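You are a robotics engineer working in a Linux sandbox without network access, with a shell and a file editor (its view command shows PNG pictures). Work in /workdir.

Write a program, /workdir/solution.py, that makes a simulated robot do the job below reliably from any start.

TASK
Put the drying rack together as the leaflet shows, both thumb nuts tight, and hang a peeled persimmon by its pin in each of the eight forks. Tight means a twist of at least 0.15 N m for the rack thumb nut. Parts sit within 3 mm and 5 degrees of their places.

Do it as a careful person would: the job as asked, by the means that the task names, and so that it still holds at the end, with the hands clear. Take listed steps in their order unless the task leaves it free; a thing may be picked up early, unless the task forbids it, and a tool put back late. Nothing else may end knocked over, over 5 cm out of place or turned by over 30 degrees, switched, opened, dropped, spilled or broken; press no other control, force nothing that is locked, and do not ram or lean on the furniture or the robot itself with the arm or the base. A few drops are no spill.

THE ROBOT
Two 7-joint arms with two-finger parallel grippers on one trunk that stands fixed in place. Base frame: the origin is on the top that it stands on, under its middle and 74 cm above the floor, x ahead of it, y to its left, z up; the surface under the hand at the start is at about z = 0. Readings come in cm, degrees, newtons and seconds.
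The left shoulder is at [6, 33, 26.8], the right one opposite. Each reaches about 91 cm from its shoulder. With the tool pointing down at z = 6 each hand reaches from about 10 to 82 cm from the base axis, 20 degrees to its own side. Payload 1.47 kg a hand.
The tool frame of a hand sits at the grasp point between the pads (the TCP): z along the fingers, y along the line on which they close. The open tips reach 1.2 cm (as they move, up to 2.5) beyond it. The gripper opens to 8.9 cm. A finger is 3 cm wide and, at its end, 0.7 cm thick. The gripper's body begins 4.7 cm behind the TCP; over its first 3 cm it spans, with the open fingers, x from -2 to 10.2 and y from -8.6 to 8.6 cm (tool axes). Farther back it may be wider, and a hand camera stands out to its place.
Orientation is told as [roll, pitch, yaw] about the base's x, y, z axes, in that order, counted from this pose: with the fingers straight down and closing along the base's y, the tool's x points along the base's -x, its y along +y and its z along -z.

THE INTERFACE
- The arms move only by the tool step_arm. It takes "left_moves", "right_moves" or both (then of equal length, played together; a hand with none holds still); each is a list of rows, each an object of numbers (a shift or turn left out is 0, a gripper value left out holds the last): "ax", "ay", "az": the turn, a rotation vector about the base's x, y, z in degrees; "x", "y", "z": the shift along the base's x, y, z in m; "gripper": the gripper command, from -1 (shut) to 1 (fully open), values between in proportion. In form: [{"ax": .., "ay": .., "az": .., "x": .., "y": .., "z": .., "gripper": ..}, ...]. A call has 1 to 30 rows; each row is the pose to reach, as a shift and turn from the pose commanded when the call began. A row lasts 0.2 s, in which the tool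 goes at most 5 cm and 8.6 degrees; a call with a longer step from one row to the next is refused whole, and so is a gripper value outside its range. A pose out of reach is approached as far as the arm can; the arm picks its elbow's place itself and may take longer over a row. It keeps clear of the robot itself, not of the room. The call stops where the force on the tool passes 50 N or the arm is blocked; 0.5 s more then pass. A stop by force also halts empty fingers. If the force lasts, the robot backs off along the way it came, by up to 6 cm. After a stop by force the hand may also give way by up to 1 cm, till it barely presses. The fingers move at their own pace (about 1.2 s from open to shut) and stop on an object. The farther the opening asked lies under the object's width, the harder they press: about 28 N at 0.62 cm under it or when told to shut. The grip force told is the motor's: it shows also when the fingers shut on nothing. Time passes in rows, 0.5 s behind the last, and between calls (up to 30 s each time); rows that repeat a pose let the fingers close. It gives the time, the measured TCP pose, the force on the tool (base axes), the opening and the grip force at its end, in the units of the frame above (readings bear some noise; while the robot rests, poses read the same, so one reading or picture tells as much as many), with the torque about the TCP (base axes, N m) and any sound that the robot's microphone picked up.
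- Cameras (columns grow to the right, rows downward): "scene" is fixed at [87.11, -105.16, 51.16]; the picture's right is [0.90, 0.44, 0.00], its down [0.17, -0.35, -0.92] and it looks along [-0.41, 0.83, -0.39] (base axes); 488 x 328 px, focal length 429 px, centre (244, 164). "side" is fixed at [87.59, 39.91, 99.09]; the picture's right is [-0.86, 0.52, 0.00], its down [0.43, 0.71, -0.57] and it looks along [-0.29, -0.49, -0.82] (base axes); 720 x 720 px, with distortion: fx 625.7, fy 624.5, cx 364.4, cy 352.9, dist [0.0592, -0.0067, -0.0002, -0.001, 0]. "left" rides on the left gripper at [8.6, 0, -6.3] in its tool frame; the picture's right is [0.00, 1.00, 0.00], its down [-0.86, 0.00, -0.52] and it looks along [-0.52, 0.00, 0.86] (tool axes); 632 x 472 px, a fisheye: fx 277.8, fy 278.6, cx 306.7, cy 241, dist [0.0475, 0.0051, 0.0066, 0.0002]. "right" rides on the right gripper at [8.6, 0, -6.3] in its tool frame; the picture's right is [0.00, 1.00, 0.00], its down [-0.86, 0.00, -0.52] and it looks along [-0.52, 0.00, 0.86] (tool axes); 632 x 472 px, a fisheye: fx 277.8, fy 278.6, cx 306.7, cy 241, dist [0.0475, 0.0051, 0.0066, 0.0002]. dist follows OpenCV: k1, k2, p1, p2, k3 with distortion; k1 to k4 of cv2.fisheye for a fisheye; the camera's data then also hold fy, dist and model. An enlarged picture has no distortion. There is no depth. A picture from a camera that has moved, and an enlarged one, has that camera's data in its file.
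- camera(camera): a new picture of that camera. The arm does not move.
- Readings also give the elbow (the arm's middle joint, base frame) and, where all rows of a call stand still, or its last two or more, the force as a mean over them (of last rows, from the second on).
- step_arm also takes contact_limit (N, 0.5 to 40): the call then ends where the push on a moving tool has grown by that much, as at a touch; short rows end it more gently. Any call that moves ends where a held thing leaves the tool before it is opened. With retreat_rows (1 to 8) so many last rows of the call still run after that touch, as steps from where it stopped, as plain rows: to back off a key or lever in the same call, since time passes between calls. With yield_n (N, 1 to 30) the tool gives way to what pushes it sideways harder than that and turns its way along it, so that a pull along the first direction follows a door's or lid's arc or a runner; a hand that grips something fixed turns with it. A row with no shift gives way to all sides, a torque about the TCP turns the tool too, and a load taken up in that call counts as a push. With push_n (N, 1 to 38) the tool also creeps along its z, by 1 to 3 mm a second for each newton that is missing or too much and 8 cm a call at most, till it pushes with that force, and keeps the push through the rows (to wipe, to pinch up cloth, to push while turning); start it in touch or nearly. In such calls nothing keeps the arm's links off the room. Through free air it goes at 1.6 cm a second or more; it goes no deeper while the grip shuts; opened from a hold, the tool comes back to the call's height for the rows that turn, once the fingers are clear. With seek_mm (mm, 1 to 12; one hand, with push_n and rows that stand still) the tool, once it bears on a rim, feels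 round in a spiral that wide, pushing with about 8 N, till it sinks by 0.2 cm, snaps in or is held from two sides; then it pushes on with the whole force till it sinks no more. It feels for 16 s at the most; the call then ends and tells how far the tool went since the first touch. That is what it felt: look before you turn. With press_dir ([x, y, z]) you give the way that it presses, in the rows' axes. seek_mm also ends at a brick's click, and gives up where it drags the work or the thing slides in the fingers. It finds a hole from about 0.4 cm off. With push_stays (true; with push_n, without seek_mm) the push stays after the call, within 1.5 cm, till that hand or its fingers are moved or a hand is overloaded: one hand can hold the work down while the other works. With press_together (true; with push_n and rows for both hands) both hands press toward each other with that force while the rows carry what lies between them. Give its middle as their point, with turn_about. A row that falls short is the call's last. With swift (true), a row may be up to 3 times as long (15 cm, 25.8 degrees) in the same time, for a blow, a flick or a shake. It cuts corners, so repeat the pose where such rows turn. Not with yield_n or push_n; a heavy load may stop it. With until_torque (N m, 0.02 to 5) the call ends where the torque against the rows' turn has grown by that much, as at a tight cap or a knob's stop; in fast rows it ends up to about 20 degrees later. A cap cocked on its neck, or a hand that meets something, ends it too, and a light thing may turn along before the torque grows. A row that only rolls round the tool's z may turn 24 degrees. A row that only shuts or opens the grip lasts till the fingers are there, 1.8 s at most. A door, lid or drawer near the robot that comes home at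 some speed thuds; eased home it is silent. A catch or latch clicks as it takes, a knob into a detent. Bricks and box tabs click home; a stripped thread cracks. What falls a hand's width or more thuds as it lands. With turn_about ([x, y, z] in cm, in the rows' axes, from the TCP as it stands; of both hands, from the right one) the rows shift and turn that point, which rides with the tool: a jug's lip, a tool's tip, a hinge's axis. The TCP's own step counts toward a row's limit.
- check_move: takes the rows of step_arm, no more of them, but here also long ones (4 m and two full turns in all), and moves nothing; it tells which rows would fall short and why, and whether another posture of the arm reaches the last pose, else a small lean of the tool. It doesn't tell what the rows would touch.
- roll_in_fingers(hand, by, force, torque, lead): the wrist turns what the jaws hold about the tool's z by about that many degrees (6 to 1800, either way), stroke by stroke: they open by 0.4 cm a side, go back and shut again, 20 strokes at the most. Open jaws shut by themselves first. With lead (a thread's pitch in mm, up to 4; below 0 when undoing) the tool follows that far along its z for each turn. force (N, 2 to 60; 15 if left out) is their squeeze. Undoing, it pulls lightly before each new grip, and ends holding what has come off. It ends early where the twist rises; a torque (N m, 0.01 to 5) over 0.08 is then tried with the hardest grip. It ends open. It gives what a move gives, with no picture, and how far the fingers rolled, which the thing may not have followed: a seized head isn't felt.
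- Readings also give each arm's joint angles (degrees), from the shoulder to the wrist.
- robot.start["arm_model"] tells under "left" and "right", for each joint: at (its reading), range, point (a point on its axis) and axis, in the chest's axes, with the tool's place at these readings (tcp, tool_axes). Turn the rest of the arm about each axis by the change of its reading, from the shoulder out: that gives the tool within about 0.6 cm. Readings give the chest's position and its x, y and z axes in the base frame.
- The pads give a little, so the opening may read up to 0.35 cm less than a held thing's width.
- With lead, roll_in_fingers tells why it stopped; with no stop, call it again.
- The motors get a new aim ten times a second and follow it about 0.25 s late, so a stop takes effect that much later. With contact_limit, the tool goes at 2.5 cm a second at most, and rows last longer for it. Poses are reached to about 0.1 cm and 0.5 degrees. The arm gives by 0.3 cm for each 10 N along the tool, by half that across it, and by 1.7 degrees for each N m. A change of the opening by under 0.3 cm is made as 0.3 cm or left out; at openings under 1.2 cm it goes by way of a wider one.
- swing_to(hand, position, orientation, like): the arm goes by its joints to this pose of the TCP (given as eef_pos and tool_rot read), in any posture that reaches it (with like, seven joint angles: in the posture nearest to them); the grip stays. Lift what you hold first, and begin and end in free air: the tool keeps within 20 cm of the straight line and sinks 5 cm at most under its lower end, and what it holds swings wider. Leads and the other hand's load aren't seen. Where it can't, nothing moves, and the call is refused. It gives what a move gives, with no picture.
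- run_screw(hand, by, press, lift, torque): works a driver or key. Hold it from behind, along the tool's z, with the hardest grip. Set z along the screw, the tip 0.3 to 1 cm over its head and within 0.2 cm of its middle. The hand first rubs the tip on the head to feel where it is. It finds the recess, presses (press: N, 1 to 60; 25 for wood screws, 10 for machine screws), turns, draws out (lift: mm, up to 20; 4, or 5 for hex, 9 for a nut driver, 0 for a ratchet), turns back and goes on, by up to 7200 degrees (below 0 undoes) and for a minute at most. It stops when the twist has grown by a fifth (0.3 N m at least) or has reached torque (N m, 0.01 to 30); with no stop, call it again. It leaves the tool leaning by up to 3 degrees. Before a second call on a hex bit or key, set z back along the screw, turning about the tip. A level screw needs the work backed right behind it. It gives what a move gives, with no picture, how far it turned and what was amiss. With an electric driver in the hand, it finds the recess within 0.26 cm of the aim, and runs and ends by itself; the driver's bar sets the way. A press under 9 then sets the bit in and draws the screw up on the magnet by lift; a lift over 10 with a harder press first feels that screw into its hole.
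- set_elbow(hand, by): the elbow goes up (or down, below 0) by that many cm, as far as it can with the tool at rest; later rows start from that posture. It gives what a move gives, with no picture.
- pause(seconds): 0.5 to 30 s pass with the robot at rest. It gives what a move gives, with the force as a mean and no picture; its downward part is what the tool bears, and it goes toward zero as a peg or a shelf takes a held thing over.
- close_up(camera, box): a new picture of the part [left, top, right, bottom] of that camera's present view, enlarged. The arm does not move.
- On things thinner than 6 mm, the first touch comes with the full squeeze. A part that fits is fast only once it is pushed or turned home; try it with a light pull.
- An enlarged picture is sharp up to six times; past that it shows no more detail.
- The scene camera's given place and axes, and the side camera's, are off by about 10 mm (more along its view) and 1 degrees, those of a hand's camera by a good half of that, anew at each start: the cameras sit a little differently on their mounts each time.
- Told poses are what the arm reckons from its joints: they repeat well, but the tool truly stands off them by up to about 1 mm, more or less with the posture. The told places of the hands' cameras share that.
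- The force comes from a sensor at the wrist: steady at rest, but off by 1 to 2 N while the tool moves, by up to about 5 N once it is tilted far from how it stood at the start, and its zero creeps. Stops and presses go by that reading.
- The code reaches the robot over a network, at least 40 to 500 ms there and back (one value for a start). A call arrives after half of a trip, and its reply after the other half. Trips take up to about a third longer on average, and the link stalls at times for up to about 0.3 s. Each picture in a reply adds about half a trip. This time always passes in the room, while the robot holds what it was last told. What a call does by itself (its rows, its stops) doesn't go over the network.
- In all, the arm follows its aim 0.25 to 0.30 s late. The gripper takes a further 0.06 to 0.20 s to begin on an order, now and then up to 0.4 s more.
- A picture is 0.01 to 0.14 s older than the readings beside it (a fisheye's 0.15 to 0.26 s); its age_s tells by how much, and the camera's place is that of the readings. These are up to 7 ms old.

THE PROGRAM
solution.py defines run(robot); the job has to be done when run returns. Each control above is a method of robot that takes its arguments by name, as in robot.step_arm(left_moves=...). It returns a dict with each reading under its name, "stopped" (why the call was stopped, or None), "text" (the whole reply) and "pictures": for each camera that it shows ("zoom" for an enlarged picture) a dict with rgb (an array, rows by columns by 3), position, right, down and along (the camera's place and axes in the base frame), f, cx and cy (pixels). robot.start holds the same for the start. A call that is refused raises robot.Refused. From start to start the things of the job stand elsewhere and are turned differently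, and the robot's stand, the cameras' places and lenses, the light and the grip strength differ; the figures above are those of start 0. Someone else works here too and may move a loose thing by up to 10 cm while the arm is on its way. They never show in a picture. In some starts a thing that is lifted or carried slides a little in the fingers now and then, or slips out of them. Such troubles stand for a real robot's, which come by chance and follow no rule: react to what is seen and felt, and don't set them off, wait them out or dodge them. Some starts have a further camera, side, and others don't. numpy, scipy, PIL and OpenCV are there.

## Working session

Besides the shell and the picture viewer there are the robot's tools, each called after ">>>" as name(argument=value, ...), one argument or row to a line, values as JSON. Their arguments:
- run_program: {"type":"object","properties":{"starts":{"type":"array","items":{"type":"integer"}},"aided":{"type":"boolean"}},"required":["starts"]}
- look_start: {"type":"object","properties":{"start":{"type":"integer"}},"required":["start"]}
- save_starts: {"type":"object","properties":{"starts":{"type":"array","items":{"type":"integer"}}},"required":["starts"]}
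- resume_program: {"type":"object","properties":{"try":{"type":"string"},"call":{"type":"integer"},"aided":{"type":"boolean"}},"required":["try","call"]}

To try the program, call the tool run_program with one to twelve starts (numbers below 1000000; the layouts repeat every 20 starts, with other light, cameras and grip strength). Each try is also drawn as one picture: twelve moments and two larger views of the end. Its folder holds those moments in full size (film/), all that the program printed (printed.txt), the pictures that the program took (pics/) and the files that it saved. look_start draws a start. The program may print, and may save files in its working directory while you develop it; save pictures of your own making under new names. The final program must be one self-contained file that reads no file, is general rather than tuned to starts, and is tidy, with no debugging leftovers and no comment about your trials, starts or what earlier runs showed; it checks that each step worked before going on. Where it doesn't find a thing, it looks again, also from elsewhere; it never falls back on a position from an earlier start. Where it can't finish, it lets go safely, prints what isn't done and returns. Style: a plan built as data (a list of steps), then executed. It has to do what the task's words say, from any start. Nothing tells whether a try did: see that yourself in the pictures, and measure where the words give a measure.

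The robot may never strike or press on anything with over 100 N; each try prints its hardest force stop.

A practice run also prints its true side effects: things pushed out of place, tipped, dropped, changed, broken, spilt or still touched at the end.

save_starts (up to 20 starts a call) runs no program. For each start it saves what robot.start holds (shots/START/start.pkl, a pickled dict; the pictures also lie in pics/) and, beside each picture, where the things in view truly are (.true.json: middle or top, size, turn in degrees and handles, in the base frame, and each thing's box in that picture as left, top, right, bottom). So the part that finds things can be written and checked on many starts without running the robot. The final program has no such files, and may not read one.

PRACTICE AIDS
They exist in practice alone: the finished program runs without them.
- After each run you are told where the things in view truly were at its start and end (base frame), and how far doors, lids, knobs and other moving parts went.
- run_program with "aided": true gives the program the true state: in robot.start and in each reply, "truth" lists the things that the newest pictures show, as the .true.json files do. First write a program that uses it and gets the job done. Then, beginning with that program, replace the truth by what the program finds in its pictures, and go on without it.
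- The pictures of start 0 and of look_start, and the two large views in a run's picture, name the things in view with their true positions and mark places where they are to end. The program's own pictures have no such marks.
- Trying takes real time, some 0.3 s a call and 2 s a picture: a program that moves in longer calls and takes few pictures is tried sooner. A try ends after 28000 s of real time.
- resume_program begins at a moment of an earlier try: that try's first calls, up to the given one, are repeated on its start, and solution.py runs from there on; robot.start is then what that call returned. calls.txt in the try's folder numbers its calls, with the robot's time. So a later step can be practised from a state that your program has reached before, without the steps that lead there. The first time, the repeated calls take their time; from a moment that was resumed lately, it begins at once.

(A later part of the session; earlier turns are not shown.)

```bash
cd /workdir && cat src/60_planning.py
```

```text
# ------------------------------------------------------------------ planning

EMPTY_HAND_HEIGHT = 23.0
CLEAR_MARGIN, BRUSHING_MARGIN = 0.55, -0.45


@dataclass(eq=False)
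class Grasp:
    """An arm's way to take a thing: the grip, the opening to come with, and how far off to start."""

    arm: Arm
    thing: Thing
    grip: Grip
    opening: float
    standoff: float
    cost: float

    @property
    def tool(self):
        return self.grip.tool(self.thing.pose)


@dataclass
class Hold:
    """A part in a hand: the grip it was taken with, its pose in the tool frame, and where it lay."""

    arm: Arm
    kind: Kind
    grip: Grip
    pose: Pose
    origin: Pose

    def tool(self, pose):
        """The tool pose that brings the part to that pose."""
        return pose @ self.pose.inverse()

    @property
    def now(self):
        return self.arm.pose @ self.pose


def backed(pose, distance):
    return pose.shifted(-distance * pose.R[:, 2])


def clears_floor(pose, opening, floor):
    over = gaps(np.zeros((0, 3)), pose, hand_boxes(opening), floor)[1]
    return over[:2].min() > 0.1 and over[2:].min() > 0.5


def clearance(arm, pose, opening, cloud, floor=0.0):
    """How far the hand and forearm keep from the cloud; the finger ends, which are placed best, need less."""
    if not clears_floor(pose, opening, floor):
        return -1.0
    beside, forearm = gaps(cloud, pose, hand_boxes(opening))[0], arm.forearm(pose)
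    arm_gap = min(np.linalg.norm(cloud[::3, None] - forearm, axis=2).min(initial=99.0), forearm[:, 2].min()) - ARM_RADIUS
    return min(beside[:2].min() + 0.4, beside[2:].min(), arm_gap)


def way_up(arm, pose, room):
    """The pose, or one near it, from which the hand rises past what hangs over it; and whether that way is free.

    room(pose) tells how far the hand keeps from things. A way no tighter than the pose itself counts as free.
    """
    ways = [-pose.R[:, 2], *(bearing(yaw) for yaw in range(0, 360, 45))]
    here = room(pose) - 0.1
    most, best = -np.inf, pose
    for distance, way in [(0.0, UP), *itertools.product((3.0, 6.0, 9.0, 12.0), ways)]:
        out, least = pose.shifted(distance * way), min(here, 1.2)
        if distance and not arm.reaches(out, 0.3):
            continue
        steps = [pose.shifted(d * way) for d in np.arange(1.5, distance + 0.1, 1.5)]
        for step in steps + [out.shifted(z * UP) for z in range(2, 17, 2)]:
            least = min(least, room(step)) if least > most else least
        if least > most and (not distance or pose is not arm.aim or arm.could_go(out)):
            most, best = least, out
        if most >= min(here, 1.2):
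            break
    return best, most >= min(here, 0.5)


def strain(arm, pose):
    """A cost for poses near the ends of the arm's range, for those that lean far, and for a wrist near the trunk."""
    lean = math.degrees(math.acos(min(1.0, -pose.R[2, 2])))
    near_trunk = max(0.0, min(WRIST_AHEAD, pose.p[0]) - backed(pose, WRIST_BACK).p[0])
    return ((abs(arm.twist(pose)) / TWIST_LIMIT) ** 2 + 0.1 * max(0.0, 5.0 - arm.spare_reach(pose))
            + (lean / 55.0) ** 3 + 0.4 * near_trunk)


def attitudes(kind, held):
    """The ways of resting, with their costs, in which a part held that way can be set on a bare floor."""
    for landing, cost in kind.landings:
        for roll in range(0, 360, max(kind.period, 30)) if landing.tilt > 1.0 else [0]:
            rest = landing @ level(0, 0, 0, roll)
            tool = rest @ held.inverse()
            if tool.R[2, 2] < -0.45 and abs(tool.R[2, 1]) < 0.3 and clears_floor(tool.shifted(0.1 * UP), 4.5, 0.0):
                yield rest, cost


def odd_grips(thing, floor):
    """Grips from all sides on a part as it lies; those cost less with which it can be stood up."""
    for handle in thing.kind.handles:
        across = thing.pose.R @ handle.across
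        if abs(across[2]) > 0.75:
            continue
        for lean, side, shift, depth in itertools.product(range(-75, 76, 15), (1, -1), (0.0, -0.75, 0.75), handle.depths):
            along = turn(lean * across) @ unit(across[2] * across - UP)
            axes = np.stack([np.cross(side * across, along), side * across, along], 1)
            tips = Pose(thing.pose.at(handle.point) + axes @ [shift, 0.0, depth], axes)
            sunk = floor + 0.22 - tips.p[2] + 1.5 * abs(axes[2, 0]) + (handle.width / 2 + 1.3) * abs(across[2])
            if sunk < 0.2:
                grip = Grip(handle, thing.pose.inverse() @ tips.shifted(max(sunk, 0.0) * UP))
                rests = attitudes(thing.kind, grip.tool(Pose()).inverse())
                rest, cost = (Pose(), 0.0) if handle.swings else next(rests, (thing.pose, 15.0))
                grip.cost = handle.cost + 0.5 * abs(shift) + handle.depths[0] - depth + 2.0 * abs(across[2]) + cost
                grip.rest_tilt = rest.tilt
                yield grip


def grasps(scene, arm, thing, grips, margin=CLEAR_MARGIN):
    """The grasps with which the arm can come at the thing freely, best first."""
    floor, own = scene.floor(thing.middle), thing.cloud
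    cloud = scene.cloud(thing, floor + 0.25)
    queue, order = [], itertools.count()
    for grip in grips:
        pose = grip.tool(thing.pose)
        if pose.R[2, 2] < -0.24 and arm.reaches(pose):
            misses = sum(norm(pose.p - other.p) < 1.5 and (np.abs(np.diag(pose.R.T @ other.R)) > 0.95).all() for other in scene.missed)
            standoff = 1.2 + max(0.0, tip_reach(grip.width) - pose.local(own)[:, 2].min())
            for spare, cost in ((2.0, 0.0), (1.0, 0.6)):
                grasp = Grasp(arm, thing, grip, grip.width + spare, standoff, cost + grip.cost + 1.5 * misses ** 2 + strain(arm, pose))
                heapq.heappush(queue, (grasp.cost, next(order), grasp, False))

    def room(grasp):
        pose, least = grasp.tool, 1.5
        if not arm.reaches(backed(pose, grasp.standoff)) or gaps(own, pose, hand_boxes(grasp.grip.width + 0.5))[0].min() < 0.12:
            return -1.0
        for share, opening in ((0.0, grasp.opening), (0.0, grasp.grip.width), (0.5, grasp.opening), (1.0, grasp.opening)):
            if least > margin:
                least = min(least, clearance(arm, backed(pose, share * grasp.standoff), opening, cloud, floor))
        crowd = np.vstack([cloud, own])
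        free = least > margin and way_up(arm, backed(pose, grasp.standoff), lambda step: clearance(arm, step, grasp.opening, crowd))[1]
        return least if free else -1.0

    while queue:
        _, _, grasp, checked = heapq.heappop(queue)
        if checked:
            yield grasp
        elif (free := room(grasp)) > margin:
            grasp.cost += 2.0 * (1.5 - free) + 10.0 * max(0.0, CLEAR_MARGIN - free)
            heapq.heappush(queue, (grasp.cost, next(order), grasp, True))


def vantage(scene, arm, shape, pose, but, height, earlier=()):
    """A tool pose, that high over a thing or higher, with a free view of it from another side than the earlier views."""
    points = pose.at(shape.cloud[::5])
    middle, cloud, screens = points.mean(0), scene.cloud(None, 3.0), scene.screens(pose.p, but)
    options = []
    for rise, twist, aside in itertools.product((0.0, 4.0, 8.0, 14.0), range(-120, 121, 40), (0.0, 6.0, 12.0)):
        over = arm.posed([*middle[:2], points[:, 2].max() + height + rise], twist)
        tool = arm.posed(arm.within_reach(over.at([aside, 0.0, 0.0])), twist)
        sight = unit((tool @ arm.mount).p - middle)
        alike = sum(max(0.0, 1.0 - norm(between(sight, unit(view.eye.p - middle))) / 50.0) for view in earlier)
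        options.append((0.1 * (rise + aside) + 0.3 * strain(arm, tool) + 3.0 * alike, tool))
    best = (np.inf, None)
    for cost, tool in sorted(options, key=lambda option: option[0]):
        if cost < best[0] and clearance(arm, tool, FULL_OPENING, cloud) > 2.5:
            shown = arm.outlook(tool).behind(screens + [(hand_screen(FULL_OPENING), tool)]).clear(points).mean()
            best = min(best, (cost + 4.0 * (1.0 - shown), tool), key=lambda option: option[0])
    if best[1] is None:
        raise Trouble("there is no room to look from")
    return best[1]


def way_to(scene, arm, goal, hold=None):
    """Poses that lead out, up, across, down and in to the goal; a part is carried low, and not along the table's edge."""
    cloud = scene.cloud(None, 1.6)

    def room(pose, floor):
        hand = clearance(arm, pose, arm.opening, cloud)
        return min([hand, *(gap.min() + 0.8 for gap in gaps(cloud, pose @ hold.pose, hold.kind.shape.boxes, floor))]) if hold else hand

    def raised(pose, z):
        high = arm.eased(Pose([*pose.p[:2], max(z, pose.p[2])], pose.R), 20.0)
        while arm.spare_reach(high) < 0.7:
            high = high.shifted(0.5 * unit((arm.shoulder - high.p) * [1, 1, 0]))
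        return high

    (start, _), (end, free) = (way_up(arm, pose, lambda pose: room(pose, -9.0)) for pose in (arm.aim, goal))
    if not free:
        raise Trouble(f"there is no free way down for the {arm.name} hand")
    corners = [scene.base.at([21.0 * x, 13.0 * y, 0.0]) for x, y in ((1, 1), (1, -1), (-1, -1), (-1, 1))]
    detours = [[]] + ([[corners[(i + k * turn_) % 4] for k in range(count)] for i in range(4)
                       for count, turn_ in ((1, 1), (2, 1), (2, -1))] if hold else [])
    lowest = max(start.p[2], end.p[2]) if hold else max(min(start.p[2], end.p[2]), EMPTY_HAND_HEIGHT)
    brink = max((tray.at(TRAY.points)[:, 0].max() for tray in scene.trays), default=AREA[1]) - 4.0
    options = []
    for rise, detour in itertools.product(np.arange(0.0, 30.0, 1.5), detours):
        points = [start.p, *detour, end.p]
        length = sum(norm((b - a)[:2]) for a, b in zip(points, points[1:]))
        options.append((length + 12.0 * rise + 10.0 * sum(max(0.0, p[0] - brink) for p in detour), lowest + rise, detour))
    for _, z, detour in sorted(options, key=lambda option: option[0]):
        first, last = raised(start, z), raised(end, z)
        across = arm.route(first, last, by=[arm.within_reach([*p[:2], z], 1.0) for p in detour])
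        if all(arm.reaches(pose, 0.3) and room(pose, FRUIT_HEIGHT + TRAY_FLOOR) > 2.0 for pose in across[::-1]):
            return arm.way(arm.aim, start, first, stride=2.5) + across + arm.way(last, end, goal, stride=2.5)
    raise Trouble(f"there is no free way for the {arm.name} hand")


def free_spots(scene, taken):
    """Level spots between the trays and in them, with costs for lying far from an arm, near the table's edge or by tall things."""
    outline = ConvexHull(np.vstack([pose.at(shape.cloud)[:, :2] for shape, pose in scene.solids() if shape in (TRAY, BASE)]))
    grid = np.array(list(itertools.product(np.arange(*AREA[:2], 1.5), np.arange(*AREA[2:], 1.5))))
    depth, room = -(grid @ outline.equations[:, :2].T + outline.equations[:, 2]).max(1), taken.query(grid)[0]
    tall = np.vstack([scene.cloud(None, 8.0), scene.base.at([0.0, 0.0, RAIL_SEAT])])
    cramped = np.maximum(0.0, 8.5 - cKDTree(tall[:, :2]).query(grid)[0])
    spots = []
    for i in np.argsort(cramped - room):
        if depth[i] > 2.0 and room[i] > 2.5 and all(norm(grid[i] - other[:2]) > 3.0 for other, _ in spots):
            far = max(norm(grid[i] - shoulder[:2]) for shoulder in SHOULDERS.values())
            cost = 0.2 * max(0.0, far - 66.0) + 0.3 * max(0.0, 7.0 - depth[i]) + 1.5 * cramped[i]
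            cost += 2.0 * sum(norm(grid[i] - spot[:2]) < 5.0 for spot in scene.tried_spots)
            spots.append((vec(*grid[i], scene.floor(vec(*grid[i], 0.0))), cost))
    return spots[:40]


def landings(scene, arm, kind, held, start):
    """Poses on free spots at which a part held that way can be set down, best first; the rail's is on its bearers.

    A leaning tool is best pointed away from the shoulder, and the top of a lying part toward it.
    """
    if kind is RAILS:
        yield from (pose for pose in (scene.bearers, scene.bearers @ level(0, 0, 0, 180)) if arm.reaches(pose @ held.inverse()))
    taken = cKDTree(scene.cloud(None, TRAY_FLOOR + 0.1)[:, :2])
    options = []
    for (rest, rest_cost), (spot, spot_cost), yaw in itertools.product(attitudes(kind, held), free_spots(scene, taken), range(0, 360, 30)):
        pose = level(*spot, yaw) @ rest
        tool = pose @ held.inverse()
        if arm.reaches(tool, 2.0) and (gap := taken.query(pose.at(kind.shape.cloud[::6])[:, :2])[0].min()) > 1.2:
            awkward = (2.0 * pose.R[:, 2] * (rest.tilt > 60.0) - tool.R[:, 2]) @ unit((spot - arm.shoulder) * [1, 1, 0])
            cost = rest_cost + spot_cost + strain(arm, tool) + awkward + 0.03 * norm(spot - start.p) - 0.4 * min(gap, 5.0)
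            options.append((cost, pose, tool))
    for _, pose, tool in sorted(options, key=lambda option: option[0]):
        floor = scene.floor(pose.p)
        cloud = scene.cloud(None, floor + 0.25)

        def room(step):
            return clearance(arm, step.shifted(0.15 * UP), 4.5, cloud, floor)

        if min(room(tool), room(backed(tool, 5.0))) > 1.0 and way_up(arm, backed(tool, 3.0), room)[1]:
            yield pose


def leads_on(scene, arms, thing):
    """Whether the thing can be taken as it lies: from above if it stands, else so that it can be set down more upright."""
    grips = thing.kind.top_grips
    if thing.pose.tilt > 20.5:
        grips = [grip for grip in odd_grips(thing, scene.floor(thing.middle)) if grip.rest_tilt < thing.pose.tilt - 15.0]
    return any(next(grasps(scene, arm, thing, grips), None) for arm in arms)


def seats(scene, arm, place, held):
    """The ways, in the base's frame, in which the arm can seat a part held that way, best first."""
    cloud, options = scene.cloud(None, 3.0), []
    for tool_yaw in place.kind.tool_yaws:
        yaw = Pose(R=tool_axes(tool_yaw) @ held.R).yaw
        seat = level(*place.seat, round(yaw / place.kind.period) * place.kind.period)
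        halfway, outside = (scene.base @ seat.shifted(share * place.approach) @ held.inverse() for share in (0.5, 1.0))
        tool = arm.eased(outside, 2.0 * place.lean)
        if arm.reaches(tool) and arm.reaches(arm.eased(halfway, place.lean)) and clearance(arm, tool, 4.0, cloud) > 1.0:
            facing = tool.R[:, 0] @ scene.base.R @ unit(place.approach)
            options.append((strain(arm, tool) + 0.4 * facing, seat))
    return [seat for _, seat in sorted(options, key=lambda option: option[0])]


def effort(scene, arm, thing, place):
    """A cost for bringing the thing to the place with that arm."""
    there = scene.base.at(place.seat + place.approach)
    lift = place.kind.top_grips[0].tool(Pose()).p
    at_thing, at_place = (arm.spare_reach(arm.posed(p + lift)) for p in (thing.pose.p + 5.0 * UP, there))
    return (norm((thing.middle - there)[:2]) + 4.0 * max(0.0, 6.0 - min(at_thing, at_place))
            + 1000.0 * (at_thing < 0.8) + 200.0 * (at_place < 0.8) + 100.0 * max(0.0, 0.25 - thing.merit) / 0.25)
```

```bash
cd /workdir && cat src/00_head.py src/10_geometry.py src/20_shapes.py src/25_parts.py
```

```text
"""Builds the persimmon drying rack and hangs eight persimmons in it.

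Lengths are in cm and angles in degrees, in the robot's base frame unless said otherwise.
"""

import collections
import copy
import functools
import heapq
import itertools
import math
from dataclasses import dataclass, field

import cv2
import numpy as np
from scipy.optimize import linear_sum_assignment
from scipy.spatial import ConvexHull, cKDTree
from scipy.spatial.transform import Rotation

# ------------------------------------------------------------------ geometry

UP = np.array([0.0, 0.0, 1.0])
TOOL_DOWN = np.diag([-1.0, 1.0, -1.0])


def vec(*values):
    return np.array(values, float)


def unit(v):
    v = np.asarray(v, float)
    return v / (np.linalg.norm(v, axis=-1, keepdims=True) + 1e-12)


def norm(v):
    return float(np.linalg.norm(v))


def wrap(angle, period=360.0):
    return (angle + period / 2) % period - period / 2


def turn(rotvec):
    """Rotation matrix of a rotation vector in degrees."""
    return Rotation.from_rotvec(np.asarray(rotvec, float), degrees=True).as_matrix()


def rotvec_of(matrix):
    return Rotation.from_matrix(matrix).as_rotvec(degrees=True)


def spin(angle):
    return turn([0.0, 0.0, angle])


def heading(v):
    return math.degrees(math.atan2(v[1], v[0]))


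def bearing(angle):
    return vec(math.cos(math.radians(angle)), math.sin(math.radians(angle)), 0.0)


def between(a, b):
    """Rotation vector of the shortest turn that takes direction a to direction b."""
    axis = np.cross(a, b)
    angle = math.degrees(math.atan2(norm(axis), float(np.dot(a, b))))
    if norm(axis) < 1e-9:
        axis = np.cross(a, [0.6, 0.8, 0.0])
    return unit(axis) * angle


class Pose:
    """A rigid placement: axes R and origin p."""

    def __init__(self, p=(0.0, 0.0, 0.0), R=None):
        self.p = np.array(p, float)
        self.R = np.eye(3) if R is None else np.array(R, float)

    def __matmul__(self, other):
        return Pose(self.at(other.p), self.R @ other.R)

    def inverse(self):
        return Pose(-self.R.T @ self.p, self.R.T)

    def at(self, points):
        return np.asarray(points, float) @ self.R.T + self.p

    def local(self, points):
        return (np.asarray(points, float) - self.p) @ self.R

    def shifted(self, shift):
        return Pose(self.p + shift, self.R)

    def nudged(self, twist):
        """Shifted by twist[:3] and turned about its own origin by twist[3:]."""
        return Pose(self.p + twist[:3], turn(twist[3:]) @ self.R)

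    def offset_from(self, other):
        return np.concatenate([self.p - other.p, rotvec_of(self.R @ other.R.T)])

    @property
    def yaw(self):
        return heading(self.R[:, 0])

    @property
    def tilt(self):
        return math.degrees(math.acos(float(np.clip(self.R[2, 2], -1.0, 1.0))))


def level(x, y, z, yaw=0.0):
    return Pose((x, y, z), spin(yaw))


# -------------------------------------------------------------------- shapes

def ring(radius, corners, phase=0.0):
    angles = np.radians(phase + np.arange(corners) * 360.0 / corners)
    return radius * np.stack([np.cos(angles), np.sin(angles)], 1)


def oblong(x0, x1, y0, y1):
    return np.array([[x0, y0], [x1, y0], [x1, y1], [x0, y1]], float)


def square(half):
    return oblong(-half, half, -half, half)


def mirrored(x0, x1, y0, y1):
    return [oblong(x0, x1, y0, y1), oblong(-x1, -x0, -y1, -y0)]


class Shape:
    """A thing as convex blocks, as edge samples to match in pictures, and as a cloud to keep clear of."""

    def __init__(self, spacing, grain=0.6):
        self.spacing, self.grain = spacing, grain
        self.blocks = []
        self.hulls = []
        self.rows = []

    def edge(self, a, b, face, other, crease=True, weight=1.0):
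        """An edge between two faces; one that is no crease shows only as an outline."""
        a, b = np.asarray(a, float), np.asarray(b, float)
        count = max(1, round(norm(b - a) / self.spacing))
        for share in (np.arange(count) + 0.5) / count:
            self.rows.append([*(a + share * (b - a)), *unit(b - a), *face, *other, crease, weight])

    def line(self, polygon, z, weight=1.0, face=UP, closed=True):
        """An outline that lies flat in a level face."""
        corners = [vec(x, y, z) for x, y in polygon]
        for a, b in zip(corners, corners[1:] + corners[:1] if closed else corners[1:]):
            self.edge(a, b, face, face, True, weight)

    def block(self, corners):
        hull = ConvexHull(corners)
        self.blocks.append(np.unique(hull.equations.round(6), axis=0))
        self.hulls.append(hull)

    def prism(self, polygon, z0, z1, top=1.0, bottom=1.0, sides=1.0, creases=True):
        """An upright convex prism; top, bottom and sides weigh its edges."""
        low = np.array([[x, y, z0] for x, y in polygon])
        high = low + (z1 - z0) * UP
        self.block(np.vstack([low, high]))
        normals = unit(np.cross(np.roll(low, -1, 0) - low, UP))
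        for i, normal in enumerate(normals):
            j = (i + 1) % len(low)
            if top:
                self.edge(high[i], high[j], UP, normal, creases, top)
            if bottom:
                self.edge(low[i], low[j], -UP, normal, creases, bottom)
            if sides:
                self.edge(low[j], high[j], normal, normals[j], False, sides)

    def lathe(self, profile, corners, weight=1.0):
        """A convex body of revolution from (radius, height) pairs, seen by its outline."""
        rings = np.array([[[x, y, z] for x, y in ring(r, corners)] for r, z in profile])
        self.block(rings.reshape(-1, 3))
        ahead = np.roll(rings, -1, 1)
        sides = unit(np.cross(ahead[:-1] - rings[:-1], rings[1:] - rings[:-1]))
        faces = [np.tile(-UP, (corners, 1)), *sides, np.tile(UP, (corners, 1))]
        for k, i in itertools.product(range(len(profile)), range(corners)):
            self.edge(rings[k, i], ahead[k, i], faces[k][i], faces[k + 1][i], False, weight)
            if k + 1 < len(profile):
                self.edge(rings[k, i], rings[k + 1, i], sides[k, i - 1], sides[k, i], False, weight)

    def done(self):
        table = np.array(self.rows, float).reshape(-1, 14)
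        self.points, self.tangents = table[:, 0:3], table[:, 3:6]
        self.face, self.other = table[:, 6:9], table[:, 9:12]
        self.crease, self.weight = table[:, 12] > 0, table[:, 13]
        return self

    def skins(self):
        """For each block, points spread over its surface."""
        skins = []
        for hull in self.hulls:
            points = [hull.points]
            for triangle in hull.points[hull.simplices]:
                count = math.ceil(1.4 * np.linalg.norm(triangle - np.roll(triangle, 1, 0), axis=1).max() / self.grain)
                shares = np.array([(i, j, count - i - j) for i in range(count + 1) for j in range(count + 1 - i)])
                points.append(shares @ triangle / count)
            points = np.vstack(points)
            skins.append(points[np.unique(np.round(points / self.grain), axis=0, return_index=True)[1]])
        return skins

    def cloud(self):
        return np.vstack(self.skins)

    def boxes(self):
        return np.array([np.stack([hull.min_bound, hull.max_bound], 1).ravel() for hull in self.hulls])

    def contains(self, point):
        return any((planes[:, :3] @ point + planes[:, 3] < 0.0).all() for planes in self.blocks)

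    def hides(self, eye, points, margin):
        """Which sight lines from the eye to the points pass through a block grown by margin."""
        hidden = np.zeros(len(points), bool)
        for planes in self.blocks:
            start = planes[:, :3] @ eye + planes[:, 3] - margin
            rate = (points - eye) @ planes[:, :3].T
            share = -start / np.where(np.abs(rate) < 1e-9, 1e-9, rate)
            enter = np.where(rate < 0, share, 0.0).max(1)
            leave = np.where(rate >= 0, share, 1.0).min(1)
            hidden |= np.maximum(enter, 0.0) < np.minimum(leave, 1.0)
        return hidden

    def visible(self, eye):
        sight = unit(eye - self.points)
        first, second = (self.face * sight).sum(1), (self.other * sight).sum(1)
        shown = np.where(self.crease, np.maximum(first, second) > 0, first * second < 0)
        shown &= np.abs((self.tangents * sight).sum(1)) < 0.97
        index = np.flatnonzero(shown)
        return index[~self.hides(eye, self.points[index], -0.02)]


# --------------------------------------------------------------------- parts

TRAY_FLOOR, TRAY_RIM, BEARERS_ASIDE = 0.5, 1.5, 5.0
BASE_TOP, SOCKET_TOP, POST_PITCH = 2.0, 4.8, 8.0
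POST_WOOD, POST_LENGTH, POST_WIDTH = 10.5, 13.2, 2.0
RAIL_THICK, RAIL_WIDTH, RAIL_SEAT = 1.6, 2.4, BASE_TOP + POST_WOOD
FORK_PLACES, FORK_TOP, FORK_SEAT = (-12.0, -4.0, 4.0, 12.0), 0.5, 4.55
NUT_HEIGHT, NUT_BOSS, NUT_FLATS, NUT_PITCH, NUT_RIDE = 1.9, 0.6, 2.6, 0.1, 0.58
FRUIT_HEIGHT, FRUIT_SHOULDER, FRUIT_MIDDLE = 6.5, 4.5, 2.2
HEAD_WIDTH, HEAD_THICK = 1.6, 0.3


def base_shape():
    shape = Shape(0.5, 0.8)
    shape.prism(oblong(-14, 14, -7.5, 7.5), 0, BASE_TOP, top=0, bottom=0, sides=0)
    for side in (-1, 1):
        shape.line(oblong(-13, 13, side * 2.41, side * 6.79), BASE_TOP + 0.04)
        shape.prism(square(1.74) + [side * POST_PITCH, 0], BASE_TOP, SOCKET_TOP, bottom=0)
        shape.line(square(1.055) + [side * POST_PITCH, 0], SOCKET_TOP - 0.01, 2.0)
    return shape.done()


def post_shape():
    shape = Shape(0.25)
    shape.prism(square(0.97), 0.03, POST_WOOD)
    shape.prism(ring(0.295, 12), POST_WOOD, POST_LENGTH, bottom=0, creases=False)
    return shape.done()


def rail_shape():
    shape = Shape(0.35)
    shape.prism(oblong(-13.48, 13.48, -1.19, 1.19), 0, RAIL_THICK, bottom=0.5)
    for side in (-1, 1):
        shape.line(ring(0.395, 12) + [side * POST_PITCH, 0], RAIL_THICK, 2.0)
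        for place in FORK_PLACES:
            shape.prism(oblong(-0.94, 0.94, 1.2, 4.09) * side + [place, 0], 0.03, FORK_TOP, top=0, bottom=0, sides=0)
            shape.line(np.array([[-0.35, 4.09], [0.35, 4.09]]) * side + [place, 0], FORK_TOP, closed=False)
            for hand in (-1, 1):
                prong = np.array([[0.35, 1.2], [0.94, 1.2], [0.94, 6.07], [0.7, 6.07], [0.35, 5.4]]) * [hand, 1]
                shape.prism(prong[::hand] * side + [place, 0], 0.03, FORK_TOP, sides=0, creases=False)
    return shape.done()


def nut_shape():
    shape = Shape(0.15)
    shape.prism(ring(1.405, 8, 22.5), NUT_BOSS, NUT_HEIGHT)
    shape.prism(ring(0.8, 16), 0, NUT_BOSS, top=0, bottom=0.5, sides=0.5, creases=False)
    shape.line(ring(0.335, 12), NUT_HEIGHT)
    shape.line(ring(0.335, 12), 0.0, face=-UP)
    return shape.done()


def fruit_shape():
    shape = Shape(0.3)
    shape.lathe([(1.4, 0), (2.05, 0.32), (2.58, 1.4), (2.54, 3.13), (2.08, 3.96), (1.18, 4.34)], 20, 0.4)
    shape.prism(ring(0.2, 10), FRUIT_SHOULDER, FRUIT_HEIGHT - HEAD_THICK, top=0, bottom=0)
    shape.prism(ring(0.785, 24), FRUIT_HEIGHT - HEAD_THICK + 0.03, FRUIT_HEIGHT - 0.02, 2.0, 2.0, 2.0, creases=False)
    return shape.done()


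def tray_shape():
    shape = Shape(0.7, 0.6)
    shape.prism(oblong(-15.3, 15.3, -12.3, 12.3), 0, TRAY_FLOOR, top=0, bottom=0, sides=0)
    for side in (-1, 1):
        shape.prism(oblong(-15.3, 15.3, 12.3, 12.8) * side, 0, TRAY_RIM, sides=0, creases=False)
        shape.prism(oblong(15.3, 15.8, -12.3, 12.3) * side, 0, TRAY_RIM, sides=0, creases=False)
    return shape.done()


def holder_shape():
    """The sleeve that a post stands in on its tray."""
    shape = Shape(1.0)
    shape.prism(square(1.75), 0, 2.0)
    return shape.done()


def bearers_shape():
    """The two bars in the rail's tray, under a rail that is centred on them."""
    shape = Shape(1.0, 0.4)
    for outline in mirrored(5.6, 6.4, -3.0, 3.0):
        shape.prism(outline, TRAY_FLOOR - TRAY_RIM, 0.0)
    return shape.done()


def leaflet_front(z):
    """The leaflet leans back from its lower edge."""
    return -10.15 + z / math.tan(math.radians(60.0))


def leaflet_shape():
    shape = Shape(1.0, 1.0)
    sheet = [vec(x, leaflet_front(z), z) for x, z in ((-21, 0.6), (21, 0.6), (21, 26.5), (-21, 26.5))]
    shape.block(sheet + [vec(x, y, 0.0) for x in (-21, 21) for y in (-9.6, 9.65)])
    face = unit(np.cross(sheet[1] - sheet[0], sheet[2] - sheet[1]))
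    for a, b in zip(sheet[-1:] + sheet[:2], sheet[:3]):
        shape.edge(a, b, face, face)
    return shape.done()


BASE, POST, RAIL, NUT, FRUIT = base_shape(), post_shape(), rail_shape(), nut_shape(), fruit_shape()
TRAY, HOLDER, BEARERS, LEAFLET = tray_shape(), holder_shape(), bearers_shape(), leaflet_shape()
```

```bash
cd /workdir && cat src/70_job.py
```

```text
# ------------------------------------------------------------------ the work

PECKS = sorted((0.11 * vec(i, j, 0) for i in range(-3, 4) for j in range(-3, 4)), key=norm)[:37]
TIGHT_TWIST, HEAD_OVER_FORK = 0.26, 0.95


class Job:
    """The two arms, what they know of the scene, and what they can do in it."""

    def __init__(self, robot, places):
        self.link = Link(robot)
        self.arms = [Arm(self.link, name) for name in ("right", "left")]
        self.scene = Scene(places)
        self.hold = None
        self.outlook = 0

    # -- moving and looking

    def switch_to(self, arm):
        """Makes it the working arm, with the other one out of its way."""
        if arm is not self.arm:
            self.park(self.arm)
            self.arm = arm

    def travel(self, arm, goal):
        self.switch_to(arm)
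        if arm.swivel > 48.0 and not self.hold:
            self.park(arm)
        arm.follow(self.way(arm, goal))

    def way(self, arm, goal):
        return way_to(self.scene, arm, goal, self.hold) if self.scene.mapped else arm.route(arm.aim, goal)

    def park(self, arm):
        """Takes the hand out of the way, and straightens the arm there."""
        self.arm = arm
        spot = vec(43.0, 46.0 * arm.side, 35.0)
        if norm(arm.aim.p - spot) > 1.0:
            arm.follow(self.way(arm, arm.posed(spot)))
        if arm.swivel > 25.0:
            arm.unfold(spot)

    def sweep(self, arm):
        """Wide pictures of the arm's half of the table; each outlook takes them from other places."""
        x, yaw, ys = ((56.0, 180.0, (50.0, 28.0, 6.0)), (46.0, 180.0 + 50.0 * arm.side, (40.0, 18.0, -4.0)),
                      (50.0, 180.0 - 70.0 * arm.side, (36.0, 16.0, 0.0)))[self.outlook % 3]
        views = []
        for y in ys:
            self.travel(arm, Pose(arm.within_reach([x, y * arm.side, 32.0]), tool_axes(yaw)))
            views.append(arm.wide_view())
        return views

    def survey(self):
        views = [view for arm in sorted(self.arms, key=lambda arm: arm is not self.arm) for view in self.sweep(arm)]
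        self.scene.follow_base(views)
        self.scene.find_furniture(views)
        self.scene.find_loose(views)

    def calibrate(self, arm):
        """Finds how the hand's camera sits on its mount, from pictures of the base."""
        views = []
        for twist, offset in ((0, (0, 0, 26)), (-115, (0, 0, 21)), (-55, (-3, 5, 27)), (55, (0, 0, 20)), (115, (-3, -5, 25))):
            self.travel(arm, arm.posed(arm.within_reach(self.scene.base.p + offset), twist))
            views.append(arm.close_view(self.scene.base.at(BASE.points), 1.5))
        arm.lens.offset = Pose()
        self.scene.base, shown = calibrate(arm.lens, views, self.scene.base)
        if min(shown) < 0.45:
            raise Trouble(f"the {arm.name} camera's pictures of the base don't agree")

    def unfold_arms(self):
        for arm in self.arms:
            x, y, _ = arm.aim.p
            arm.slide(vec(max(x, 36.0), y, 36.0))
            arm.slide(vec(43.0, 35.0 * arm.side, 36.0))
        for arm in self.arms:
            arm.unfold(vec(43.0, 46.0 * arm.side, 35.0))
            arm.grip(FULL_OPENING)

    def map_table(self):
        scene = self.scene
        views = [view for arm in self.arms for view in self.sweep(arm)]
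        scene.find_base(views)
        for arm in reversed(self.arms):
            self.calibrate(arm)
        scene.find_furniture(views)
        scene.find_loose(views)
        scene.holders = [thing.pose for thing in scene.loose if thing.kind is POSTS and thing.pose.tilt < 30.0]
        rail = next((thing.pose for thing in scene.loose if thing.kind is RAILS), None)
        if not rail:
            raise Trouble("the rail isn't to be seen")
        rests = [tray @ level(0.0, side * BEARERS_ASIDE, TRAY_RIM) for tray in scene.trays for side in (-1, 1)]
        scene.bearers = min([*rests, rail], key=lambda rest: 12.0 if rest is rail else norm(rest.p - rail.p))
        scene.first_views = views

    def count_parts(self):
        if missing := self.scene.missing():
            raise Trouble(f"not every {', '.join(missing)} is to be seen")

    def look_at(self, arm, shape, pose, but=None, border=1.0):
        """An enlarged picture of a thing, with what hides parts of it."""
        view = arm.close_view(pose.at(shape.points), border).behind(self.scene.screens(pose.p, but))
        view.screens = [(other, at) for other, at in view.screens if not (other is shape is BASE)]
        return view

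    # -- taking a part

    def choose(self, place):
        """The part for this place: one that has fallen, else one that leaves the places after it well served."""
        scene = self.scene
        things = [thing for thing in scene.loose if thing.kind is place.kind]
        if not things:
            raise Trouble(f"no loose {place.kind.name} is to be seen")
        for thing in things:
            if thing.shown > 0.4 and (thing.pose.tilt > 20.0 or thing.pose.p[2] > TRAY_RIM):
                return thing
        later = scene.places[scene.places.index(place):]
        waiting = [other for other in later if other.kind is place.kind and not other.seen][:len(things)]
        costs = [[min(effort(scene, arm, thing, other) for arm in self.arms) for thing in things] for other in waiting]
        return things[linear_sum_assignment(costs)[1][0]]

    def inspect(self, arm, thing):
        """Finds from near how the thing lies, from three sides unless it plainly stands. Gives the pictures."""
        kind, views = thing.kind, []
        arm.grip(FULL_OPENING)
        for border in (2.0, 3.0, 3.0):
            self.travel(arm, vantage(self.scene, arm, kind.shape, thing.pose, thing, 8.0, views))
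            views.append(self.look_at(arm, kind.shape, thing.pose, thing, border))
            pose, shown = locate(kind.shape, [thing.pose, *thing.guesses], views, RESTING)
            if pose.tilt < 3.5 and shown > 0.55 and (kind is not NUTS or len(views) > 1):
                break
        else:
            pose, shown = max((pose, shown), recognise(thing, views, self.scene.floor(thing.middle)), key=lambda pair: pair[1])
        if shown < 0.42 or not self.scene.allows(thing, pose):
            self.scene.mistaken.append((kind, thing.middle))
            raise Trouble(f"the {kind.name} isn't where it was seen")
        thing.pose = Pose(pose.p, spin(heading(pose.R[:, 2])) @ turn([0, pose.tilt, 0])) if kind is FRUITS else pose
        return views

    def take(self, grasp, views):
        arm, thing, grip, kind = grasp.arm, grasp.thing, grasp.grip, grasp.thing.kind
        self.scene.missed.append(grasp.tool)
        arm.grip(grasp.opening)
        self.travel(arm, backed(grasp.tool, grasp.standoff))
        near = self.look_at(arm, kind.shape, thing.pose, thing)
        thing.pose = self.settled(thing, [view for view in views if view.lens is arm.lens] + [near])
        if near.clear(thing.cloud).mean() > 0.3 and support(kind.shape, thing.pose, [near], 0.1) < 0.28:
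            raise Trouble(f"the {kind.name} has moved")
        arm.go(backed(grasp.tool, grasp.standoff))
        if arm.feel(grasp.tool.p - arm.aim.p, 4.0, 0.4):
            short = norm(arm.aim.p - grasp.tool.p)
            arm.go(backed(arm.aim, 0.2) if short < 0.2 else backed(grasp.tool, grasp.standoff), stride=1.0)
            if short >= 0.2:
                raise Trouble(f"the fingers met something at the {kind.name}")
        arm.grip(max(0.0, grip.width - kind.pinch))
        self.scene.loose.remove(thing)
        held = arm.pose.inverse() @ thing.pose
        self.hold = Hold(arm, kind, grip, held.shifted([0.0, -held.at(grip.tips.p)[1], 0.0]), thing.pose)
        if not self.still_held():
            self.hold = None
            arm.grip(grasp.opening)
            arm.go(backed(grasp.tool, grasp.standoff), stride=1.0)
            raise Trouble(f"the fingers didn't close on the {kind.name}")
        self.scene.missed.pop()
        arm.go(arm.aim.shifted(2.0 * UP), stride=1.0)
        if grip.handle.swings and thing.pose.tilt > 20.0:
            arm.go(backed(arm.aim, 3.5), stride=0.5)
            self.look_in_hand()

    def settled(self, thing, views):
        """The thing's pose from several views; one that all but stands upright on its floor is taken to."""
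        shape = thing.kind.shape
        pose = fit(shape, thing.pose, views, leeway(0.4, 4.0), (0.4, 0.25, 0.15))
        if pose.tilt < 3.5:
            floor = self.scene.floor(pose.p)
            prior = level(*pose.p[:2], floor if abs(pose.p[2] - floor) < 0.25 else pose.p[2], pose.yaw)
            pose = fit(shape, pose, views, ON_TABLE, (0.2, 0.12), prior)
        return pose

    def still_held(self):
        arm = self.hold.arm
        return arm.squeeze > 2.0 and abs(arm.opening - self.hold.grip.width) < 0.35

    def check_hold(self):
        if not self.still_held():
            raise Trouble(f"the {self.hold.kind.name} isn't in the fingers")

    def look_in_hand(self):
        """Measures how the part sits in the fingers: it may have slid along them, and swung about their line."""
        self.check_hold()
        hold, shape = self.hold, self.hold.kind.shape
        pose, axes = hold.now, hold.arm.pose.R
        pivot = pose.at(hold.grip.pivot)
        sag = between(pose.R[:, 2], UP) @ axes[:, 1] if hold.grip.handle.swings else 0.0
        guesses = [Pose(pivot, turn(angle * axes[:, 1])) @ Pose(-pivot) @ pose for angle in np.linspace(0.0, sag, 1 + round(abs(sag) / 12))]
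        view = hold.arm.close_view([guess.at(shape.points) for guess in guesses], 1.5)

        def refined(guess):
            swing = about(guess.p - pivot) @ np.r_[0, 0, 0, 1.5 * axes[:, 1]]
            return search(shape, guess, [view], [(np.r_[0.1 * axes[:, 2], 0, 0, 0], 15), (swing, 8)], 2.4)

        starts = [pose] + [found for found, _ in sorted(map(refined, guesses), key=lambda pair: -pair[1])[:3]]
        fits = [fit(shape, start, [view], leeway((0.1, 0.05, 0.1), (0.7, 2.0, 0.7), axes, pivot - start.p)) for start in starts]
        shown = [support(shape, found, [view]) + 0.03 * (found is fits[0]) for found in fits]
        if max(shown) < 0.3:
            raise Trouble(f"the {hold.kind.name} doesn't show in the fingers as it should")
        hold.pose = hold.arm.pose.inverse() @ fits[np.argmax(shown)]

    def let_go(self, spare=1.6):
        """Opens the fingers and draws them back."""
        hold, self.hold = self.hold, None
        arm = hold.arm
        depth = tip_reach(hold.grip.width) - hold.pose.at(hold.kind.shape.cloud)[:, 2].min()
        arm.grip(hold.grip.width + spare)
        arm.go(backed(arm.aim, depth + 1.5), stride=1.0)

    def landing(self, arm, kind, held, start, foresight=0):
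        """A pose at which the arm, from the start pose, can set down a part held that way, or None."""
        poses = list(itertools.islice(landings(self.scene, arm, kind, held, start), max(10, foresight)))
        promising = (pose for pose in poses[:foresight] if leads_on(self.scene, self.arms, Thing(kind, pose)))
        for pose in itertools.islice(itertools.chain(promising, poses), 12):
            tool = pose @ held.inverse()
            if arm.could_go(start, start.shifted(6.0 * UP), tool.shifted(8.0 * UP), tool, backed(tool, 6.0)):
                return pose

    def put_aside(self):
        """Sets the part in hand on a free spot, standing if it can be, or else back where it lay."""
        hold = self.hold
        pose = self.landing(hold.arm, hold.kind, hold.pose, hold.arm.aim, foresight=40) or hold.origin
        self.travel(hold.arm, hold.tool(pose.shifted(2.5 * UP)))
        self.look_in_hand()
        if hold.grip.handle.swings and hold.now.tilt < pose.tilt:
            pose = Pose([*pose.p[:2], self.scene.floor(pose.p) - (hold.kind.shape.cloud @ hold.now.R[2]).min()], hold.now.R)
        hold.arm.go(hold.tool(pose.shifted(1.0 * UP)), stride=1.0)
        hold.arm.feel(-2.0 * UP, 2.5, 0.15)
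        self.let_go()
        self.scene.tried_spots.append(pose.p)
        self.scene.loose.append(Thing(hold.kind, pose, [level(*pose.p[:2], self.scene.floor(pose.p))]))

    def direct_grasp(self, thing, place):
        """A grasp from above after which the arm can seat the thing in the place, or None."""
        if thing.kind is place.kind and thing.pose.tilt < (20.0 if thing.kind is FRUITS else 60.0):
            for arm in sorted(self.arms, key=lambda arm: effort(self.scene, arm, thing, place)):
                for grasp in grasps(self.scene, arm, thing, thing.kind.top_grips):
                    if seats(self.scene, arm, place, grasp.grip.tool(Pose()).inverse()):
                        return grasp

    def odd_grasp(self, thing, margin):
        """A grasp from any side after which the thing can be set down elsewhere, as upright as may be; or None."""
        grips = list(odd_grips(thing, self.scene.floor(thing.middle)))
        options = [list(itertools.islice(grasps(self.scene, arm, thing, grips, margin), 16)) for arm in self.arms]
        second_best = None
        for grasp in (grasp for some in sorted(filter(None, options), key=lambda some: some[0].cost) for grasp in some):
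            arm, grip = grasp.arm, grasp.grip
            self.switch_to(arm)
            if arm.could_go(backed(grasp.tool, grasp.standoff), grasp.tool):
                pose = Pose() if grip.handle.swings else self.landing(arm, thing.kind, grip.tool(Pose()).inverse(), grasp.tool)
                if pose and pose.tilt < grip.rest_tilt + 16.0 and (not second_best or pose.tilt < thing.pose.tilt - 15.0):
                    return grasp
                second_best = second_best or pose and grasp
        return second_best

    def fetch(self, place):
        """Takes a part for the place, after standing it up, handing it on or clearing round it where that has to be."""
        blocked = []
        for _ in range(10):
            thing = self.scene.neighbour(blocked[-1], blocked) if blocked else self.choose(place)
            thing, margin = (thing, CLEAR_MARGIN) if thing else (blocked[0], BRUSHING_MARGIN)
            grasp = self.direct_grasp(thing, place)
            views = self.inspect(grasp.arm if grasp else min(self.arms, key=lambda arm: norm(arm.shoulder - thing.middle)), thing)
            if grasp := self.direct_grasp(thing, place):
                return self.take(grasp, views)
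            blocked.append(thing)
            if grasp := self.odd_grasp(thing, margin):
                self.take(grasp, views)
                self.put_aside()
                blocked.clear()
            elif margin == BRUSHING_MARGIN:
                self.scene.mistaken.append((thing.kind, thing.middle))
                raise Trouble(f"there is no way to take the {place.kind.name} as it lies")
        raise Trouble(f"the {place.kind.name} doesn't come to lie well")

    # -- placing a part

    def present(self, place):
        """Brings a part to where it is put in from, and measures it there. Gives its seat in the base's frame."""
        if not any(seats(self.scene, arm, place, place.kind.top_grips[0].tool(Pose()).inverse()) for arm in self.arms):
            raise Trouble(f"neither hand gets at {place.name}")
        if self.hold and self.hold.grip not in place.kind.top_grips:
            self.put_aside()
        if not self.hold:
            self.fetch(place)
        hold = self.hold
        options = seats(self.scene, hold.arm, place, hold.pose)
        if not options:
            raise Trouble(f"the {hold.arm.name} hand doesn't reach {place.name}")
        self.travel(hold.arm, hold.arm.eased(hold.tool(self.scene.base @ options[0].shifted(place.approach)), 2.0 * place.lean))
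        self.look_in_hand()
        return options[0]

    def measure(self, shape, pose, points, stiffness, but=None):
        """The pose of a thing beyond the part in hand, from a picture of some of its points."""
        hold = self.hold
        screens = [(other, at) for other, at in self.scene.screens(pose.p, but) if other is not shape]
        view = hold.arm.close_view(pose.at(points)).behind(screens + [(hold.kind.shape, hold.now)])
        pose, shown = locate(shape, [pose], [view], stiffness, 0.6, 1.0, (0.25, 0.15, 0.1))
        if shown < 0.35:
            raise Trouble("the rack isn't where it was seen")
        return pose

    def touch(self, pose, above=0.35, below=0.9):
        """Lowers the part from over the pose till it touches. Gives the height that it got to."""
        arm, start = self.hold.arm, self.hold.tool(pose.shifted(above * UP))
        arm.go(arm.aim.shifted(max(0.0, start.p[2] - arm.aim.p[2]) * UP), start, stride=1.0)
        if arm.force[2] > 6.0:
            raise Trouble(f"the {self.hold.kind.name} bears on something where it should hang free")
        arm.feel(-(above + below) * UP, 3.0, 0.1)
        self.check_hold()
        return self.hold.now.p[2]

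    def feel_rim(self, pose, aside):
        """The pose at the height at which the part, held a little aside, meets the rim. If that is early, it has slid."""
        height = self.touch(pose.shifted(aside), 1.5, 0.8)
        if height > pose.p[2] + 0.3:
            self.arm.go(self.arm.aim.shifted(UP), stride=1.0)
            self.look_in_hand()
            height = self.touch(pose.shifted(aside), 1.5, 0.8)
        if height < pose.p[2] - 0.6:
            raise Trouble("the part meets nothing where it should")
        return pose.shifted((height - pose.p[2]) * UP)

    def peck(self, rim, sink, below=0.9):
        """Tries the part at spots round the rim pose; yields each at which it goes deeper by sink."""
        for offset in PECKS:
            spot = rim.shifted(self.hold.arm.aim.R @ offset * [1, 1, 0])
            if self.touch(spot, below=below) < rim.p[2] - sink:
                yield spot
        raise Trouble(f"the {self.hold.kind.name} doesn't go in")

    def press_down(self, height):
        """Presses lightly, giving way sideways. Gives whether the part got down to that height."""
        for _ in range(3):
            before = self.hold.now.p[2]
            self.hold.arm.step([STILL] * 15, push_n=6.0, yield_n=1.0)
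            self.check_hold()
            if before - self.hold.now.p[2] < 0.1 or self.hold.now.p[2] < height + 0.08:
                break
        return self.hold.now.p[2] < height + 0.2

    def leave(self, place, pose):
        place.seen = self.scene.base.inverse() @ pose
        self.scene.tried_spots.clear()
        self.let_go()

    def set_post(self, place):
        seat, scene = self.present(place), self.scene
        socket = place.seat + [[x, y, 1.5] for x in (-4, 4) for y in (-4, 4)]
        scene.base = self.measure(BASE, scene.base, socket, leeway((0.5, 0.5, 0.03), (0.1, 0.1, 0.7)))
        depth = SOCKET_TOP - BASE_TOP
        rim = self.feel_rim((scene.base @ seat).shifted(depth * UP), 0.7 * self.arm.aim.R[:, 1])
        for _ in self.peck(rim, 0.1):
            if self.press_down(rim.p[2] - depth):
                return self.leave(place, scene.base @ seat)
            if self.hold.now.p[2] < rim.p[2] - 0.8:
                raise Trouble("the post doesn't go all the way down")

    def lay_rail(self, place):
        """Tilts the rail a little, so that its holes find the studs one after the other."""
        seat, scene = self.present(place), self.scene
        scene.base = self.measure(BASE, scene.base, BASE.points, leeway((0.5, 0.5, 0.03), (0.1, 0.1, 1.5)))
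        flat, depth, dip = scene.base @ seat, POST_LENGTH - POST_WOOD, 0.3
        tilted = flat.nudged(np.r_[(depth + dip) * UP, flat.R[:, 1] * math.degrees(dip / POST_PITCH)])
        rim = self.feel_rim(tilted, 0.9 * flat.R[:, 0])
        first = next(self.peck(rim, dip, 2 * dip + 0.8))
        if self.hold.now.p[2] > rim.p[2] - 3 * dip:
            first = next(self.peck(first.shifted(-2 * dip * UP), dip, 0.8))
        self.arm.go(self.hold.tool(Pose([*first.p[:2], self.hold.now.p[2]], flat.R)))
        self.arm.feel(-depth * UP, 4.0, 0.2)
        if not self.press_down(max(rim.p[2] - dip - depth, flat.p[2])):
            raise Trouble("the rail doesn't go down on the posts")
        self.leave(place, flat)

    def rail_pose(self, points):
        """The mounted rail, measured past the part in hand about those of its points."""
        place, = self.scene.placed(RAILS)
        pose = self.scene.base @ place.seen
        stiffness = leeway((0.3, 0.3, 0.04), (1.0, 0.2, 1.0), pose.R)
        pose = self.measure(RAIL, pose, place.seen.local(points), stiffness, place)
        place.seen = self.scene.base.inverse() @ pose
        return pose

    def start_nut(self, place):
        seat, scene = self.present(place), self.scene
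        rail = self.rail_pose(place.seat + [[x, y, 0] for x in (-5, 5) for y in (-5, 5)])
        hole = min((rail.at([x, 0.0, RAIL_THICK]) for x in (-POST_PITCH, POST_PITCH)), key=lambda p: norm(p - scene.base.at(place.seat)))
        tip = Pose(hole + (POST_LENGTH - POST_WOOD - RAIL_THICK) * UP, (scene.base @ seat).R)
        rim = self.feel_rim(tip, 0.6 * self.arm.aim.R[:, 1])
        next(self.peck(rim, 0.3))
        self.leave(place, Pose(hole + NUT_RIDE * UP, tip.R))

    def stroke(self, arm, rate):
        """Turns the nut by half a turn, in small steps once it bears. Gives whether it got tight."""
        start, zero = arm.aim, arm.read("ft_torque")[2]
        if not arm.roll(180.0, rate, until_torque=0.08):
            return False
        while (left := wrap(arm.aim.yaw - start.yaw + 90.0) + 90.0) > 1.0:
            if abs(arm.read("ft_torque")[2] - zero) > TIGHT_TWIST:
                return True
            arm.roll(min(left, 2.5), 2.5)
        return False

    def tighten(self, place):
        """Puts a nut on the stud if there is none, and turns it down half a turn at a time."""
        self.mount(place, Job.start_nut)
        arm = self.arm
        grip = min(NUTS.top_grips[:8], key=lambda grip: abs(arm.twist(grip.tool(self.scene.base @ place.seen)) - 90.0))
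        home = grip.tool(self.scene.base @ place.seen)
        self.travel(arm, backed(home, 2.5))
        arm.grip(NUT_FLATS + 1.4)
        if arm.feel(home.p - arm.aim.p, 4.0, 0.4):
            raise Trouble("the fingers met something at the nut")
        for _ in range(20):
            arm.go(grip.tool(self.scene.base @ place.seen))
            arm.grip(0.0)
            if abs(arm.opening - NUT_FLATS) > 0.3:
                raise Trouble("the nut isn't between the fingers")
            start = arm.aim
            tight = self.stroke(arm, 22.5 if place.seen.p[2] > place.seat[2] + 1.5 * NUT_PITCH else 10.0)
            arm.grip(NUT_FLATS + 1.4)
            if tight:
                place.seen = Pose([*place.seen.p[:2], place.seat[2]], spin(arm.aim.yaw - start.yaw) @ place.seen.R)
                arm.go(backed(arm.aim, 3.0), stride=1.0)
                place.tight = True
                return self.confirm(place, arm)
            arm.roll(-180.0, 22.5)
            place.seen.p[2] = max(place.seat[2], place.seen.p[2] - NUT_PITCH / 2)
        raise Trouble("the nut doesn't get tight")

    def hang(self, place):
        """Slides the pin into the fork with its head over the fork's lips, and lowers it."""
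        seat, scene = self.present(place), self.scene
        rail = self.rail_pose([place.seat + [x, y, FRUIT_HEIGHT] for x in (-9, 9) for y in (-4, 2)])
        hold, arm = self.hold, self.arm
        forks = [rail.at([x, y, FORK_TOP]) for x in FORK_PLACES for y in (-FORK_SEAT, FORK_SEAT)]
        fork = min(forks, key=lambda p: norm((p - scene.base.at(place.seat))[:2]))
        outward = rail.R[:, 1] * np.sign(rail.local(fork)[1])
        hung = Pose(fork - (FRUIT_HEIGHT - HEAD_THICK) * UP, (scene.base @ seat).R)
        raised = hung.shifted(HEAD_OVER_FORK * rail.R[:, 2])
        outside, mouth = (arm.eased(hold.tool(raised.shifted(d * outward)), lean * place.lean) for d, lean in ((4.5, 2.0), (2.75, 1.0)))
        arm.go(outside, mouth, stride=0.7)
        for limit in (2.5, 3.0):
            arm.feel(mouth.p - 2.75 * outward - arm.aim.p, limit, 0.3)
            self.check_hold()
            if (hold.now.at(hold.grip.pivot) - fork) @ outward < 0.4:
                break
        else:
            arm.go(mouth, outside, stride=1.0)
            raise Trouble("the pin doesn't slide into the fork")
        arm.feel(-HEAD_OVER_FORK * UP, 1.5, 0.1)
        self.leave(place, hung)

    def arm_for(self, place):
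        """The working arm if it reaches over the place, else the other."""
        over = self.scene.base.at([*place.seat[:2], RAIL_SEAT + 10.0])
        return max(self.arms, key=lambda arm: min(arm.spare_reach(arm.posed(over)), 0.8) + 0.01 * (arm is self.arm))

    def confirm(self, place, arm):
        """Looks whether the part sits in its place, and notes how."""
        scene, shape = self.scene, place.kind.shape
        for height in (7.0, 12.0):
            pose = scene.base @ place.seen
            arm.grip(FULL_OPENING)
            self.travel(arm, vantage(scene, arm, shape, pose, place, height))
            view = self.look_at(arm, shape, pose, place)
            found, shown = locate(shape, [pose], [view], leeway((0.3, 0.3, 0.04), (1.5, 1.5, 5.0)), 0.8)
            if shown > 0.35 and norm(found.p - pose.p) < 0.55:
                place.seen = scene.base.inverse() @ found
                return
            scene.follow_base([arm.wide_view()])
        place.seen, place.tight = None, False
        raise Trouble(f"the {place.kind.name} doesn't sit in {place.name}")

    def mount(self, place, put):
        if not place.seen:
            put(self, place)
        self.confirm(place, self.arm_for(place))

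    # -- when something went wrong

    def back_off(self):
        """Raises the working hand, and opens it if it holds nothing."""
        arm = self.arm
        if self.hold and not self.still_held():
            self.scene.note_fall(self.hold.kind, self.hold.now)
            self.hold = None
        if not self.hold and arm.opening < 3.0:
            arm.grip(arm.opening + 1.4)
        if arm.aim.p[2] < EMPTY_HAND_HEIGHT:
            arm.feel(-4.0 * arm.aim.R[:, 2] if arm.could_go(backed(arm.aim, 4.0)) else 4.0 * UP, 8.0)

    def recover(self, failures):
        """Gets clear and looks round; a part in hand is tried twice before it is set down and taken anew."""
        self.back_off()
        self.outlook = failures // 2 if self.scene.mapped else failures
        if self.hold and failures % 2:
            self.scene.follow_base([self.arm.wide_view().behind([(self.hold.kind.shape, self.hold.now)])])
        elif self.scene.mapped:
            if self.hold:
                self.put_aside()
            self.survey()

    def empty_hand(self):
        if self.hold:
            self.back_off()
        if self.hold:
            self.put_aside()

    def retire(self):
        """Takes the hands out of the way; a part that is still in one is lowered where it is."""
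        if self.hold:
            self.arm.feel(-self.hold.now.p[2] * UP, 3.0)
            self.let_go()
        self.park(self.arm)
```

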